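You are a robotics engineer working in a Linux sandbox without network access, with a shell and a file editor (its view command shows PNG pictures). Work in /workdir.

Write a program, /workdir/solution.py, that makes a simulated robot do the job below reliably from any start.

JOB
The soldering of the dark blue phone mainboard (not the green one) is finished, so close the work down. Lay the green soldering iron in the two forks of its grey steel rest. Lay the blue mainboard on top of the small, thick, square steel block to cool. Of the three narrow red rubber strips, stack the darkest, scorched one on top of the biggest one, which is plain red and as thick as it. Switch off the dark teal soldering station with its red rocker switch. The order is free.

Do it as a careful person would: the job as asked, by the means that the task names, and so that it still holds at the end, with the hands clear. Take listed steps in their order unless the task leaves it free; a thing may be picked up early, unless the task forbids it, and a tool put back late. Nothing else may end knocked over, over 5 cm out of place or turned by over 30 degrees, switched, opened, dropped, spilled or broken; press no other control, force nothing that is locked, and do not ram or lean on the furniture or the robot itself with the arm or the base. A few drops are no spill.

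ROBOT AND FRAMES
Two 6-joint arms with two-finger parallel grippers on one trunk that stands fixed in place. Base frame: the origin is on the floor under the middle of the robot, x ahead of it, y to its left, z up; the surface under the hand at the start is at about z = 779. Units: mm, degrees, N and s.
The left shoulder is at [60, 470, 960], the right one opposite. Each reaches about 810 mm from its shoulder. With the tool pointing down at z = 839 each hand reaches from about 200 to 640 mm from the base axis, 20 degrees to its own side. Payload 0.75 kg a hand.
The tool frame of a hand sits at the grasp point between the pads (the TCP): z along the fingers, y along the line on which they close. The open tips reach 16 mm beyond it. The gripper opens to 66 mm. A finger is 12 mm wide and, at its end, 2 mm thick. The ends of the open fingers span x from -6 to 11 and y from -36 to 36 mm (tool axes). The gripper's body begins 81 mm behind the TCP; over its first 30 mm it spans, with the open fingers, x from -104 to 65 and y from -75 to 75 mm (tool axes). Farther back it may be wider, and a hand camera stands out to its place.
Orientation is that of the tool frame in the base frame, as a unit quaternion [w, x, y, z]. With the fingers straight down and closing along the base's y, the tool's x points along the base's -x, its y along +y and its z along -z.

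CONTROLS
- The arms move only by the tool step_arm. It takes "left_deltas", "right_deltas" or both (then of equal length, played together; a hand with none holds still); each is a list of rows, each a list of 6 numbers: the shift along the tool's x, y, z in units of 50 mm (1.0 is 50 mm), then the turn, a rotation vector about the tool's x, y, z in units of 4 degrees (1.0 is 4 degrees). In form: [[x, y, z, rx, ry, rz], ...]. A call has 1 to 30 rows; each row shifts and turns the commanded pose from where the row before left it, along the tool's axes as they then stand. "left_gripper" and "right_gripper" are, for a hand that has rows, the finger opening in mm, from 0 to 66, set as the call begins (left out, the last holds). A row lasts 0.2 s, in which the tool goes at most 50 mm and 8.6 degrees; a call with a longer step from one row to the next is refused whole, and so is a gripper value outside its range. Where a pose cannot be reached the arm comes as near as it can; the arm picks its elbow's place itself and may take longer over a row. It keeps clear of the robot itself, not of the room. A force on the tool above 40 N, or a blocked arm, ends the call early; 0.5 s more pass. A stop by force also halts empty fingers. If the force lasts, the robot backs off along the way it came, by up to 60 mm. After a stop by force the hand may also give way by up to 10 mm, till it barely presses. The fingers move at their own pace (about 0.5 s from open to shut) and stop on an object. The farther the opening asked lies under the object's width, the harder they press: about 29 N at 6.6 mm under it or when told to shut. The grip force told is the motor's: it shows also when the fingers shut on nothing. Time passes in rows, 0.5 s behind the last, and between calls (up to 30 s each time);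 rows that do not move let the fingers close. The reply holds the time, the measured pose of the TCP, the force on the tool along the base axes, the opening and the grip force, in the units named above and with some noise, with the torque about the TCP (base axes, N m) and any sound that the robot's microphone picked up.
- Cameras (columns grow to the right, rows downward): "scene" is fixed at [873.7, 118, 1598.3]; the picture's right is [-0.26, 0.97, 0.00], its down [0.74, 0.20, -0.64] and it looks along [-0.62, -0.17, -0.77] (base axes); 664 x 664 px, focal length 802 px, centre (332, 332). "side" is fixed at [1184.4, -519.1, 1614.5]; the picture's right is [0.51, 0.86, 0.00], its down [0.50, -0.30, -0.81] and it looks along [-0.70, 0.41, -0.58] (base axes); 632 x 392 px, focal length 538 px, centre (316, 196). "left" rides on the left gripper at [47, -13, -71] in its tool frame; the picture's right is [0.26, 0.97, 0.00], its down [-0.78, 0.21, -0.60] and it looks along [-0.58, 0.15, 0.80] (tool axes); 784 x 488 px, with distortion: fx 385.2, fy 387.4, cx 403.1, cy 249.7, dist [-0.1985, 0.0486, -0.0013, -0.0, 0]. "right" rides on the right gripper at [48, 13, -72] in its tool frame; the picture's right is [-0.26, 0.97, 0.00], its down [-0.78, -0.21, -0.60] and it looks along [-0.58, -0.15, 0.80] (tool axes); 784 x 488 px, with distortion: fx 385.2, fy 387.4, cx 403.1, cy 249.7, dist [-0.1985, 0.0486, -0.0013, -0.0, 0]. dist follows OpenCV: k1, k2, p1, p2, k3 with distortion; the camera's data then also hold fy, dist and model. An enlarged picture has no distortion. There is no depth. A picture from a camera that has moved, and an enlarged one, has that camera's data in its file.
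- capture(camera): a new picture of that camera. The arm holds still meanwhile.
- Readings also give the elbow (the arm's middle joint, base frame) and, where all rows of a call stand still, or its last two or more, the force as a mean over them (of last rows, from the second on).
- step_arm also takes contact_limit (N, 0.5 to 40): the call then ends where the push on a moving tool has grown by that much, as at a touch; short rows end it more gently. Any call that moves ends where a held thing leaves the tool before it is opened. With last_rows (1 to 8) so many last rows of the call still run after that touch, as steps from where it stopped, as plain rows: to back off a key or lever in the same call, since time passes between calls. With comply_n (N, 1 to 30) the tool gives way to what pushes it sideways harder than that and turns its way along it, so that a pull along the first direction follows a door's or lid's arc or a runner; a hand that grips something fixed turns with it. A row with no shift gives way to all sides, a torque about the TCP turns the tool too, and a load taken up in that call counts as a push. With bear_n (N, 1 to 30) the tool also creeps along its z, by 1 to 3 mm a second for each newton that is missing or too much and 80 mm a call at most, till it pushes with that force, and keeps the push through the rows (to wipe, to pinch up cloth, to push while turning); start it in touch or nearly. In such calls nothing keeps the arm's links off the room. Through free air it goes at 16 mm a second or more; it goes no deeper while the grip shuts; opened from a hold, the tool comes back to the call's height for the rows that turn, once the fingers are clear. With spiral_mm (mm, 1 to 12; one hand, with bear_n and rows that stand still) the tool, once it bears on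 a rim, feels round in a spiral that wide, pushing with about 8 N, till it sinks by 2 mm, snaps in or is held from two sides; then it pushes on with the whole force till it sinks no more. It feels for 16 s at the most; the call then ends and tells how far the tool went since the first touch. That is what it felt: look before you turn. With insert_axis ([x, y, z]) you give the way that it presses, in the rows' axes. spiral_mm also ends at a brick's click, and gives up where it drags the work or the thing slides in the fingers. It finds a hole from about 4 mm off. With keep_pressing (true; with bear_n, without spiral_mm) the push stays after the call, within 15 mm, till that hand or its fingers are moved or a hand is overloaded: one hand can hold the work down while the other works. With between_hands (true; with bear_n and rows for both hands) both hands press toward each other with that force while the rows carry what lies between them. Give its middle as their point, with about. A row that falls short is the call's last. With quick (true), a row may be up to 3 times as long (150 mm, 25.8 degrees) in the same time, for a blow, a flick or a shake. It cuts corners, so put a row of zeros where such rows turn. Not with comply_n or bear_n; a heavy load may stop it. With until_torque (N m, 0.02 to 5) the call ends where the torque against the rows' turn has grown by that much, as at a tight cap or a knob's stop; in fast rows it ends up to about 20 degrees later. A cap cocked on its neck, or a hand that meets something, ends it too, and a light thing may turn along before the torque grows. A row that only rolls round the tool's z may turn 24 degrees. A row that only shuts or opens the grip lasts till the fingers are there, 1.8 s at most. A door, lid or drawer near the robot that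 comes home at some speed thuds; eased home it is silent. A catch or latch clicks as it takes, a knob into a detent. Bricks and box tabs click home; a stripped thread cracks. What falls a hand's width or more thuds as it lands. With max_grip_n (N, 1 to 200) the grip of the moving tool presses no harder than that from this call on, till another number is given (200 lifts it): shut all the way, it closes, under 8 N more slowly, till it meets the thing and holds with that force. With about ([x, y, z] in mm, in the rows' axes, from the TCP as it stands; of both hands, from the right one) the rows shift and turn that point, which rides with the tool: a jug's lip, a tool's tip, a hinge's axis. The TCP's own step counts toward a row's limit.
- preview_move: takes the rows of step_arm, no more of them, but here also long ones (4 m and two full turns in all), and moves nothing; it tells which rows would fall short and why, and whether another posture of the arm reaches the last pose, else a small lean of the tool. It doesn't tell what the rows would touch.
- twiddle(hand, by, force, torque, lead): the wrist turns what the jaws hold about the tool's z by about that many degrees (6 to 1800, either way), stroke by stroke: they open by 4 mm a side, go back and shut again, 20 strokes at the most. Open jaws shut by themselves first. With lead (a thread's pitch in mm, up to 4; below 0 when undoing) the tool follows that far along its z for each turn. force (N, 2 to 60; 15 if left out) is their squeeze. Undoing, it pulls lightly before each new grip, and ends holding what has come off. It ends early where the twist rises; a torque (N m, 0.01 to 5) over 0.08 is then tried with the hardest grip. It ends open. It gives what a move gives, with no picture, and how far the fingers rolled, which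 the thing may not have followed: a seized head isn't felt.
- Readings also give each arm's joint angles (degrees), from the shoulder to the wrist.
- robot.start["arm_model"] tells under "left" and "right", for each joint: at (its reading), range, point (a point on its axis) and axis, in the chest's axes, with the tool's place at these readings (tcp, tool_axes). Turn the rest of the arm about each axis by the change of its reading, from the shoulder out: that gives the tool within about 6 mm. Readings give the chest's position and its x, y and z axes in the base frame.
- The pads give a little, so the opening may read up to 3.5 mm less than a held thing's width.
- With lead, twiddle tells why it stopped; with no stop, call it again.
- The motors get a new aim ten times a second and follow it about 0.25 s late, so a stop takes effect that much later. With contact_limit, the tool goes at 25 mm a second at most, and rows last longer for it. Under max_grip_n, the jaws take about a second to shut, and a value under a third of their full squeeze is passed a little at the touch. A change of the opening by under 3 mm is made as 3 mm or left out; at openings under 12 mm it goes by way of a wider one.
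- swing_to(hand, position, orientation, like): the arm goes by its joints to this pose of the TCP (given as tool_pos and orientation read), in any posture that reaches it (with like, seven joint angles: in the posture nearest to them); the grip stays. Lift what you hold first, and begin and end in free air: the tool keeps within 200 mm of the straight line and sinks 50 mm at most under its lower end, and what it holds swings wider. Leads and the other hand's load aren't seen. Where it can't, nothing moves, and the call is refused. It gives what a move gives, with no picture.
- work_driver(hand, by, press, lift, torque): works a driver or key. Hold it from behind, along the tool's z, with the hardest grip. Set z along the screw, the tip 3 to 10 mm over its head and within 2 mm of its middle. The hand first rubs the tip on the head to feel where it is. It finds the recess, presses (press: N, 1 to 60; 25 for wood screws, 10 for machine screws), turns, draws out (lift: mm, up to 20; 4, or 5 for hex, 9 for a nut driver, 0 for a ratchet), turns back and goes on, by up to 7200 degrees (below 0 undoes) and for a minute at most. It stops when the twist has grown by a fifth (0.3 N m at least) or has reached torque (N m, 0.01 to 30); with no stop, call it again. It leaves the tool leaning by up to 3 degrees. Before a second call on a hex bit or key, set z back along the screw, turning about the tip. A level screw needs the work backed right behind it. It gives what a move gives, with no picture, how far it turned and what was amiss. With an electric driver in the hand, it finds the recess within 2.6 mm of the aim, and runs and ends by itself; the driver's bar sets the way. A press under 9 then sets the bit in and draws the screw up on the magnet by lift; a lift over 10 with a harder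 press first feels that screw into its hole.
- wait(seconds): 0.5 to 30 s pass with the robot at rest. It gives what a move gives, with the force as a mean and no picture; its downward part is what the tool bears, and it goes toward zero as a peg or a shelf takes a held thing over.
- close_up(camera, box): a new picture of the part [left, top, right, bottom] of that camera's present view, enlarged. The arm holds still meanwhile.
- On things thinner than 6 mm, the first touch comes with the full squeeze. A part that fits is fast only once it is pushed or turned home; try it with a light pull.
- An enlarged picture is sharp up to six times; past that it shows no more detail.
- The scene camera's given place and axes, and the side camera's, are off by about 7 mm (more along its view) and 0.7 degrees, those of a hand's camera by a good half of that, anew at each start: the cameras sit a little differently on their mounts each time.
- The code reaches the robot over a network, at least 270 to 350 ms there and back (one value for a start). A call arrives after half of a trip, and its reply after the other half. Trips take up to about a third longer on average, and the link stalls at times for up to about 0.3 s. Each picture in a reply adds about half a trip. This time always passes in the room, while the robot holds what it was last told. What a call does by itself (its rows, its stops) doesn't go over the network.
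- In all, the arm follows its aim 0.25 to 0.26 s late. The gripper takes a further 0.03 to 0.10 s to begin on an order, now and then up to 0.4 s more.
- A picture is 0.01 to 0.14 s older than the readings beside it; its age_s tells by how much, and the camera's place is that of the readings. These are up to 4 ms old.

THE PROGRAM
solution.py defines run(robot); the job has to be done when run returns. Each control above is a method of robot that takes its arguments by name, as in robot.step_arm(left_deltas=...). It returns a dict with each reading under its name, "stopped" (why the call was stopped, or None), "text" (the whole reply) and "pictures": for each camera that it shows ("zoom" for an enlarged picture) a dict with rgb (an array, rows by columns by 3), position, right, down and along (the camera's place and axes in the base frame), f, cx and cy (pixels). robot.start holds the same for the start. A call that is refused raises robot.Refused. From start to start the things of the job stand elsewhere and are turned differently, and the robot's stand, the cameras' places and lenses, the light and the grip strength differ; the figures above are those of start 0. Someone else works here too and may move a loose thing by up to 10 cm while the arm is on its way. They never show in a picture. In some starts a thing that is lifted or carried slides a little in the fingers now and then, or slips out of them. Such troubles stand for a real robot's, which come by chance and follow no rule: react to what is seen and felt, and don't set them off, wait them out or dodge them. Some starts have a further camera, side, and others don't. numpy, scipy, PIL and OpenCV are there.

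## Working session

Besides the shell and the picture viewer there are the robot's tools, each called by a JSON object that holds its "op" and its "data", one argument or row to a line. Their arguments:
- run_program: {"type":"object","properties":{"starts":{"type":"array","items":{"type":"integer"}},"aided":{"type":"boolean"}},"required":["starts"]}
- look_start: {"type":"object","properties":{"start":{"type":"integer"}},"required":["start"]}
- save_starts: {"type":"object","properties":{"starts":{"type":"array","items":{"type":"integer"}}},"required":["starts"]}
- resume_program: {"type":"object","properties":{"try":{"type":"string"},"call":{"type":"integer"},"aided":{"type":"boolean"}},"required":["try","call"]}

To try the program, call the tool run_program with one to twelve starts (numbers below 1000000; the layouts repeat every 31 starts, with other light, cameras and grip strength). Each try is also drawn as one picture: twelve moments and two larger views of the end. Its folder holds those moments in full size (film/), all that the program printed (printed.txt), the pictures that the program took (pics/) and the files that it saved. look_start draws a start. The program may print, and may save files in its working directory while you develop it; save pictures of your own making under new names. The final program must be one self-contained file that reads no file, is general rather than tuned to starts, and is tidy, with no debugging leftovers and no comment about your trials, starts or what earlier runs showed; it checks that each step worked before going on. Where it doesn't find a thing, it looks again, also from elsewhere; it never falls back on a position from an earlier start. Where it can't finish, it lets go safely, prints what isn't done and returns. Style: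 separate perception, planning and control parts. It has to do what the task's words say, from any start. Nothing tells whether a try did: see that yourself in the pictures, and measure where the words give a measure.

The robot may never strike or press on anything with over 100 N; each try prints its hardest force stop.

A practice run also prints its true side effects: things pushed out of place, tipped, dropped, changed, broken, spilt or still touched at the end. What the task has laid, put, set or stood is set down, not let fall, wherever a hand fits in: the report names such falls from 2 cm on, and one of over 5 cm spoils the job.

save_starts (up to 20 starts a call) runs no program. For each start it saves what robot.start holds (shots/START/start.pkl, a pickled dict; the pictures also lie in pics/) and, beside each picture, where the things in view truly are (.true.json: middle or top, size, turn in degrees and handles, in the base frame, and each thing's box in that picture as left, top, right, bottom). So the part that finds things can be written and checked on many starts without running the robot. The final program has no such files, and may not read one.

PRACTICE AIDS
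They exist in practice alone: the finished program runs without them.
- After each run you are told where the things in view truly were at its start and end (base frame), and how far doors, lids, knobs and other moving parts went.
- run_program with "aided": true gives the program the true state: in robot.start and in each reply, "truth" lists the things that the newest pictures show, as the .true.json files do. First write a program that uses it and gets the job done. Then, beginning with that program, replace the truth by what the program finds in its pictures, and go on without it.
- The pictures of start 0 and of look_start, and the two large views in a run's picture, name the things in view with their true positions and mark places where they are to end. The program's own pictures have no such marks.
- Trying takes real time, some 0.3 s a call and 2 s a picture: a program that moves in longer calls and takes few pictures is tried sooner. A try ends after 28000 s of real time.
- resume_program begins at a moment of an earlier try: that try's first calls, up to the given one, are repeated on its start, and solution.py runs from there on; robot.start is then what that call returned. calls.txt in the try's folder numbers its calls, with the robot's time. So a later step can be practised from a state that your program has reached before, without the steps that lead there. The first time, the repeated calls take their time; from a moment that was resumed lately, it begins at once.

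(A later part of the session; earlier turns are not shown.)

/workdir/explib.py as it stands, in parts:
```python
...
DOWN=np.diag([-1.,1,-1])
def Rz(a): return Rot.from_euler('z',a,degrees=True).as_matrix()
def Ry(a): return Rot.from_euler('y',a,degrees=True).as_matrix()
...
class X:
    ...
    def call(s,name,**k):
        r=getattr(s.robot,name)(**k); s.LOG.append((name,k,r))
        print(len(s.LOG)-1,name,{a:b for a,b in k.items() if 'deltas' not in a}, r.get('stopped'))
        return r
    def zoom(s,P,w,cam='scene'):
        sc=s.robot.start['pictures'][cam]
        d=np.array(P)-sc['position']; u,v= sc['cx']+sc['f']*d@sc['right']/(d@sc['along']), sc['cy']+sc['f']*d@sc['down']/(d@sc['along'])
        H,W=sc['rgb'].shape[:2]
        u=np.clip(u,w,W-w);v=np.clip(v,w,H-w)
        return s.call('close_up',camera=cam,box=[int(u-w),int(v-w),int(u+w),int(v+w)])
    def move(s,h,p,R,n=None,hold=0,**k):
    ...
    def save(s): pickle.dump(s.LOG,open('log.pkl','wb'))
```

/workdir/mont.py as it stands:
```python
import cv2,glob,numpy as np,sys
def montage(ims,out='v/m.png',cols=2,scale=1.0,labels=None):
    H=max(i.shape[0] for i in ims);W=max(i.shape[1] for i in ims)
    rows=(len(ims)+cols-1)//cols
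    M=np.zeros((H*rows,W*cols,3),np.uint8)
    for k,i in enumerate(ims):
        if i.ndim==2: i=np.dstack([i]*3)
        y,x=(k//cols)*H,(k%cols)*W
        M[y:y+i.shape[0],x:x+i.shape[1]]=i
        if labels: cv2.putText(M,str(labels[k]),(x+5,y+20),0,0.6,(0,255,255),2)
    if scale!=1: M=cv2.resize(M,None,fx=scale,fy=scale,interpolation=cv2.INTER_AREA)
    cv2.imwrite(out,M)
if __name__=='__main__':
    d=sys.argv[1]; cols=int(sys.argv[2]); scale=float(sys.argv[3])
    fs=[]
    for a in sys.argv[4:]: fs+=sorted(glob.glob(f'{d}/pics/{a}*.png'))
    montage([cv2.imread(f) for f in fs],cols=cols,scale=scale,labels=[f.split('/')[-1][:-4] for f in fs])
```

View /workdir/v/a.png

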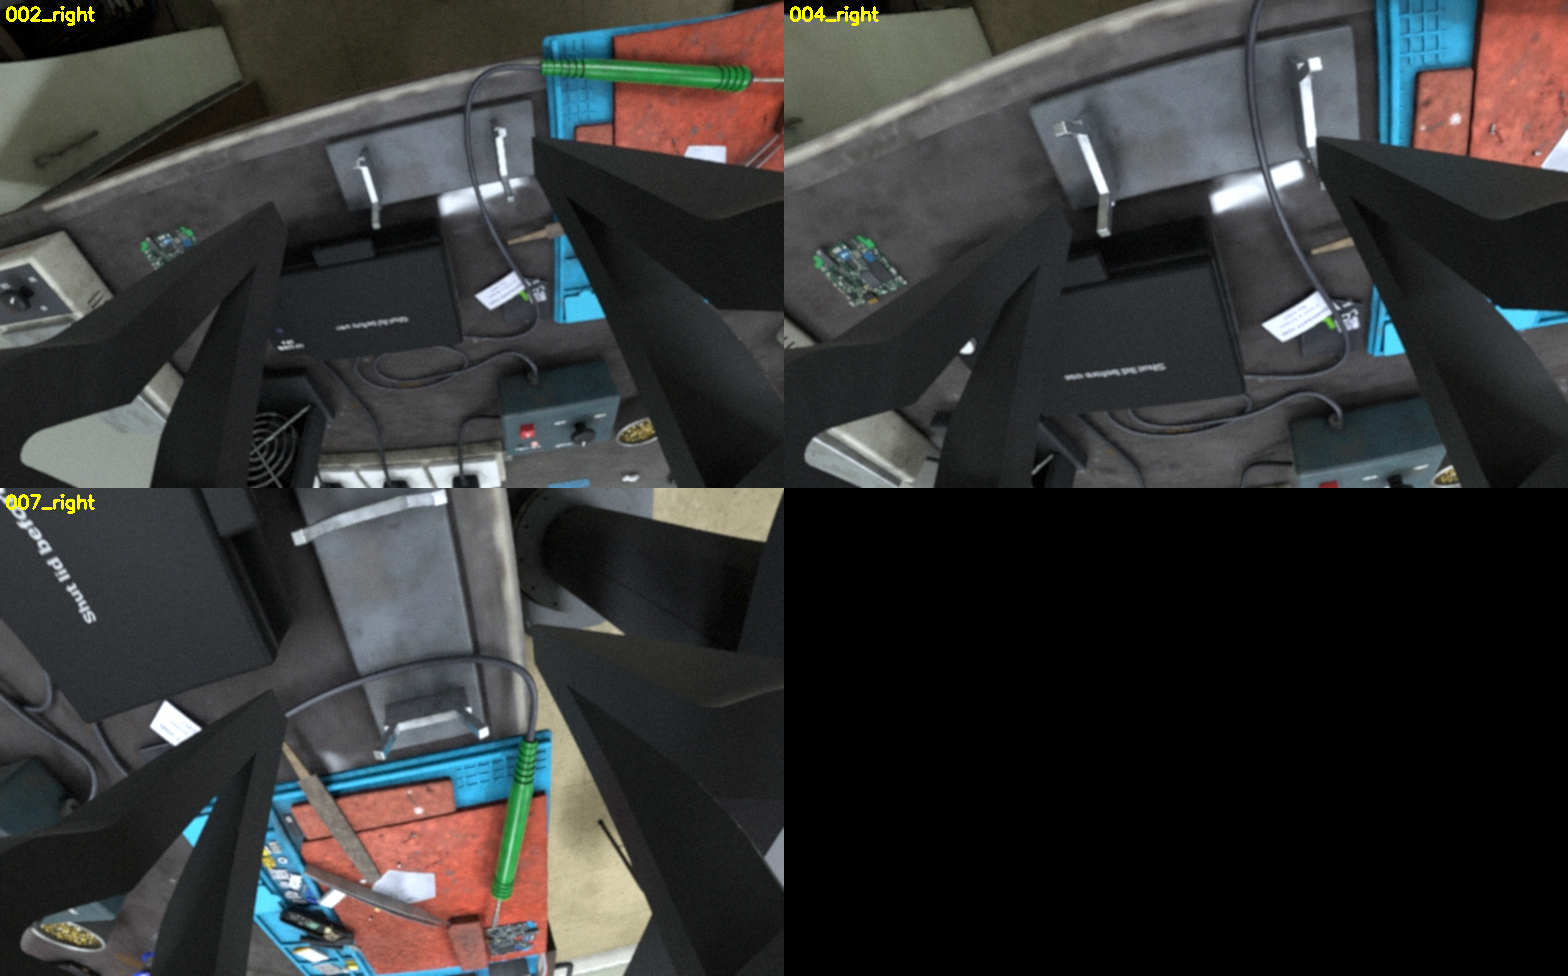

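View /workdir/v/m.png

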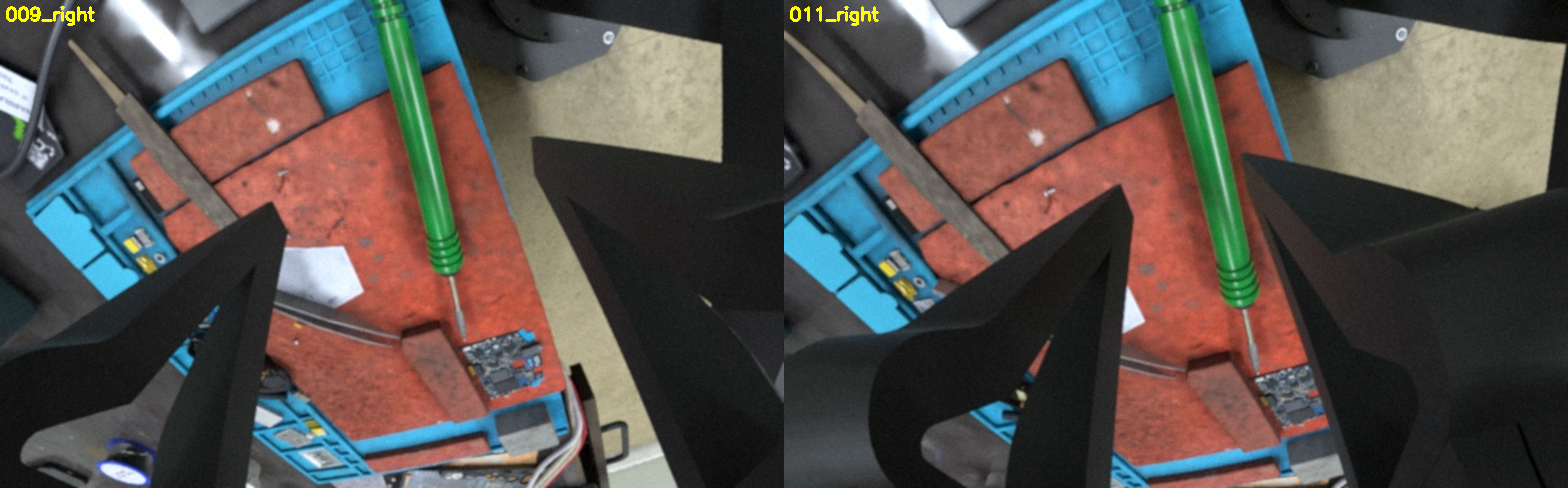

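```bash
cd /workdir; python3 mont.py runs/004_start0 2 1 014 016 019 023 025 028 030
```

```text
(no output)
```

View /workdir/v/m.png

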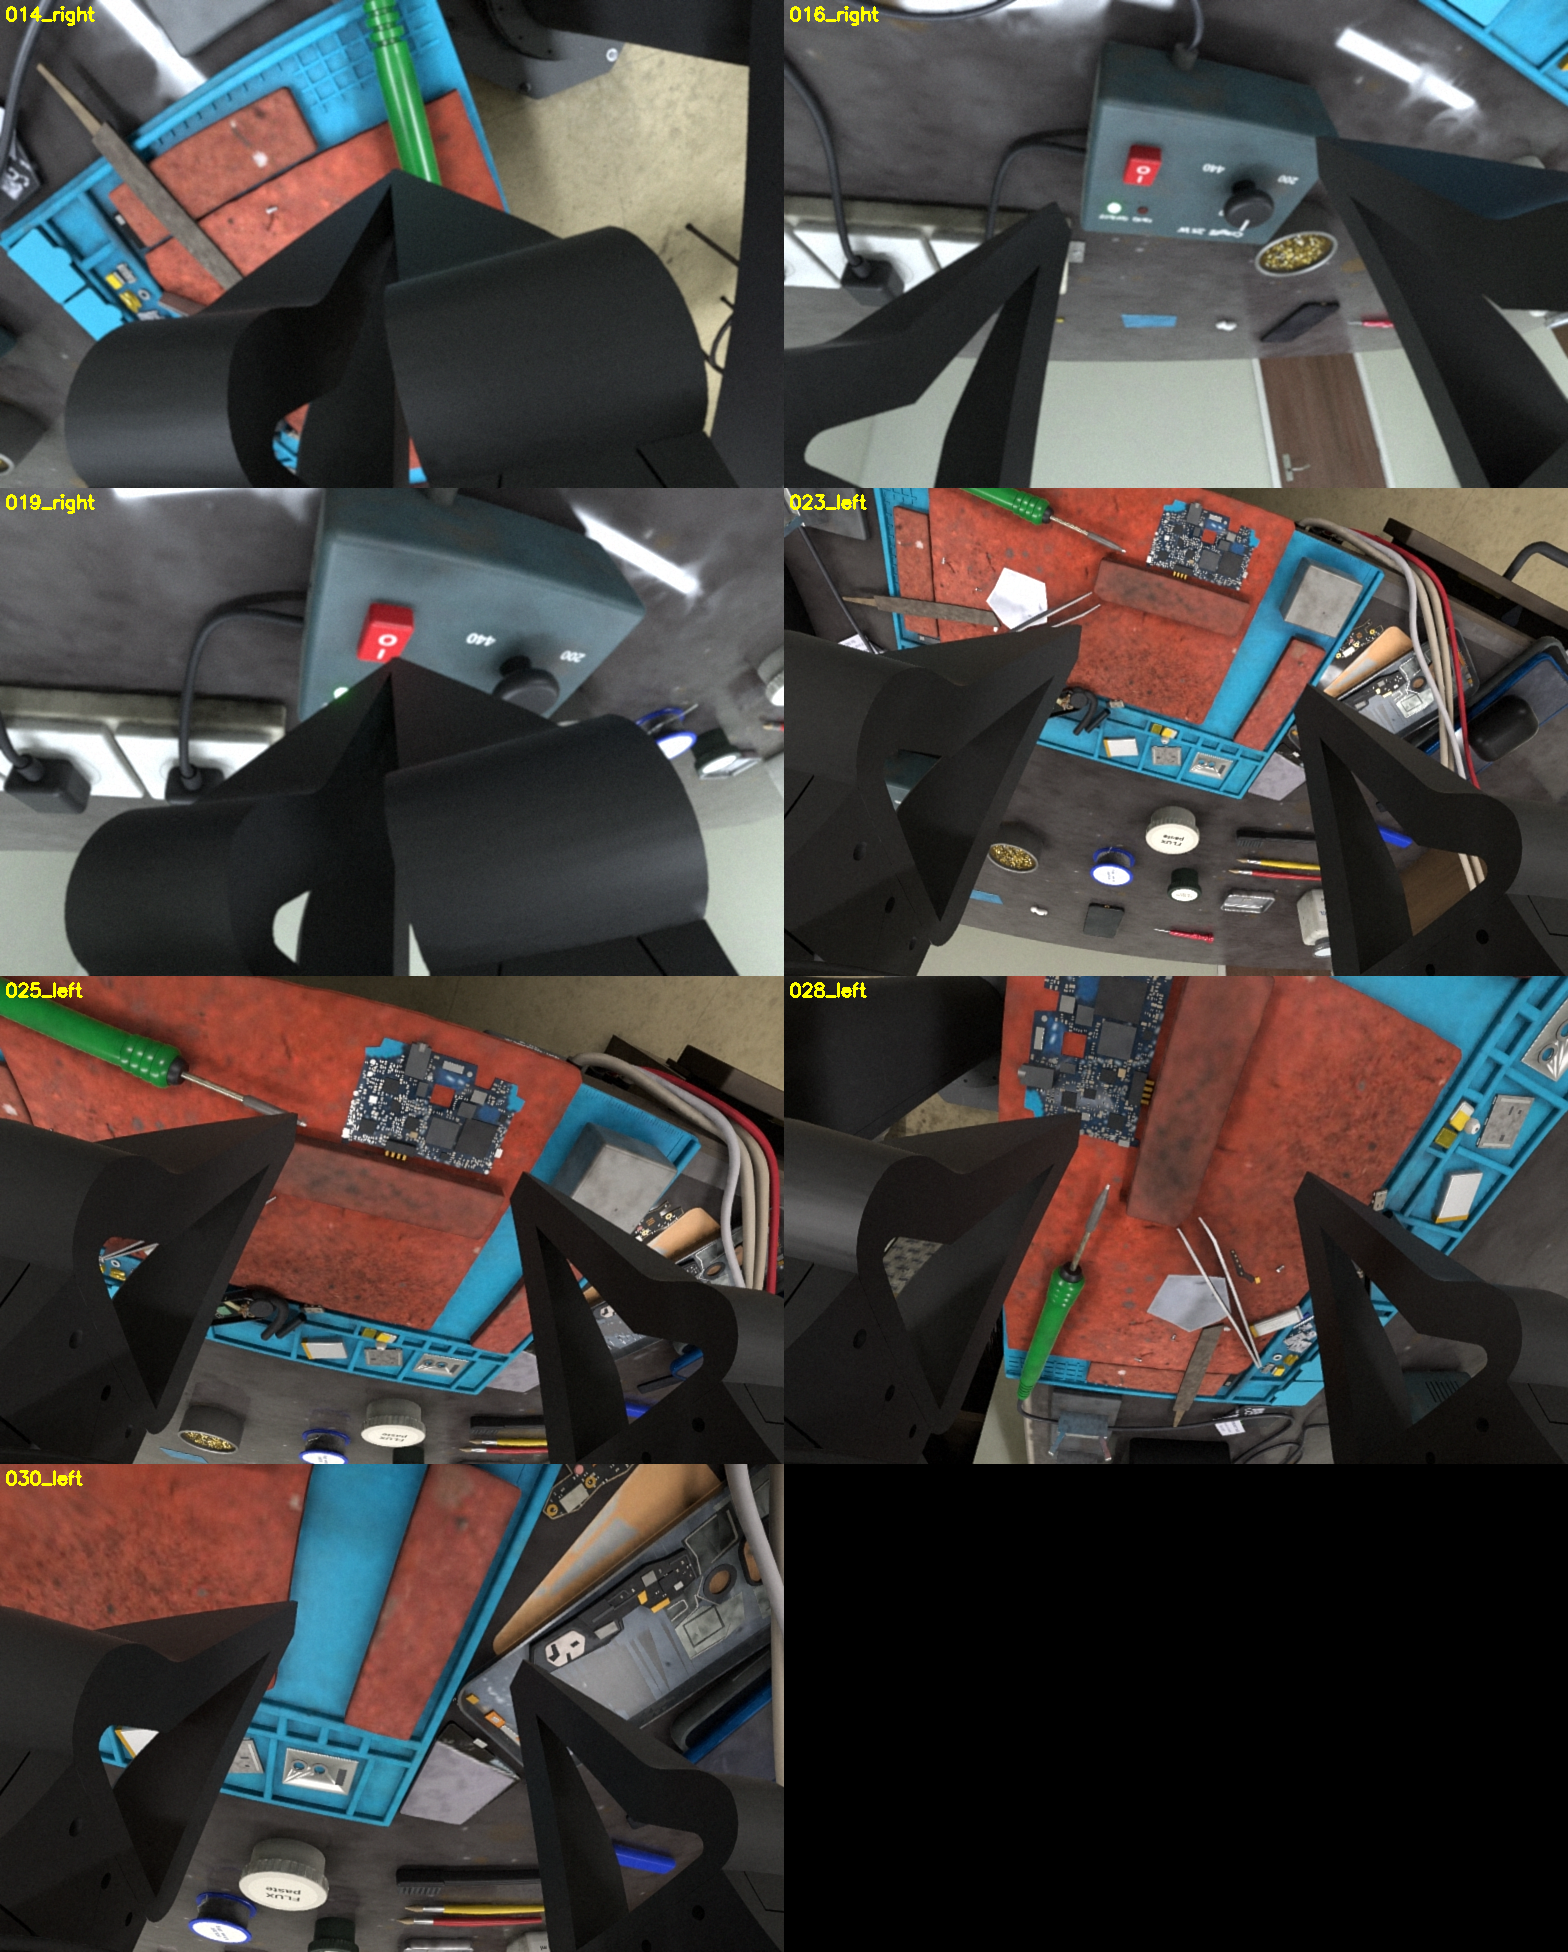

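```bash
cd /workdir; cat explib.py > solution.py; cat >> solution.py <<'EOF'
def run(robot):
    x=X(robot)
    T={t['name']:t for t in robot.start['truth'] if 'centre' in t}
    o=np.array(T['soldering iron']['centre'])-[321,3,795]
    def mc(h,p,R,**k):
        x.move(h,np.array(p)+o,R,hold=1,**k); r=x.call('capture',camera=h); return r
    x.move('right',[330,-400,1080],DOWN); x.move('left',[330,400,1080],DOWN)
    x.call('capture',camera='scene')
    sc=robot.start['pictures']['scene']
    for P in [[360,-160,790],[380,0,790],[380,170,790],[600,-100,800]]:
        w=130*sc['f']/np.linalg.norm(np.array(P)+o-sc['position']); x.zoom(np.array(P)+o,int(w))
    L=Ry(25)@DOWN
    mc('right',[370,-160,980],L)
    mc('right',[370,-20,980],L)
    mc('right',[370,60,980],L)
    mc('right',[330,-10,900],Rz(79)@DOWN)
    mc('right',[320,-20,860],Rz(79)@DOWN)
    mc('right',[320,-20,835],Rz(79)@DOWN,right_gripper=40)
    mc('right',[320,-20,900],Rz(79)@DOWN,right_gripper=14)
    mc('right',[347,-155,900],Rz(90)@DOWN,right_gripper=66)
    mc('right',[347,-155,860],Rz(90)@DOWN)
    mc('right',[347,-155,900],Rz(45)@DOWN)
    mc('right',[520,-118,960],Rz(20)@Ry(-10)@DOWN)
    mc('right',[570,-118,900],Rz(30)@Ry(-25)@DOWN)
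    mc('right',[595,-118,865],Rz(30)@Ry(-25)@DOWN,right_gripper=0)
    x.move('right',np.array([560,-118,960])+o,Rz(30)@Ry(-25)@DOWN)
    x.move('right',[330,-400,1080],DOWN)
    mc('left',[390,220,980],L)
    mc('left',[390,100,980],L)
    mc('left',[361,100,900],Rz(-90)@DOWN)
    mc('left',[361,95,850],Rz(-90)@DOWN)
    mc('left',[361,95,828],Rz(-90)@DOWN,left_gripper=45)
    mc('left',[324,135,880],Rz(-90)@DOWN,left_gripper=66)
    mc('left',[324,135,835],Rz(-90)@DOWN)
    mc('left',[331,217,880],Rz(-90)@DOWN,left_gripper=45)
    mc('left',[331,217,845],Rz(-90)@DOWN)
    mc('left',[417,225,880],Rz(-45)@DOWN,left_gripper=28)
    mc('left',[445,225,870],DOWN)
    mc('left',[445,225,835],DOWN)
    x.save()
EOF
```

```text
(no output)
```

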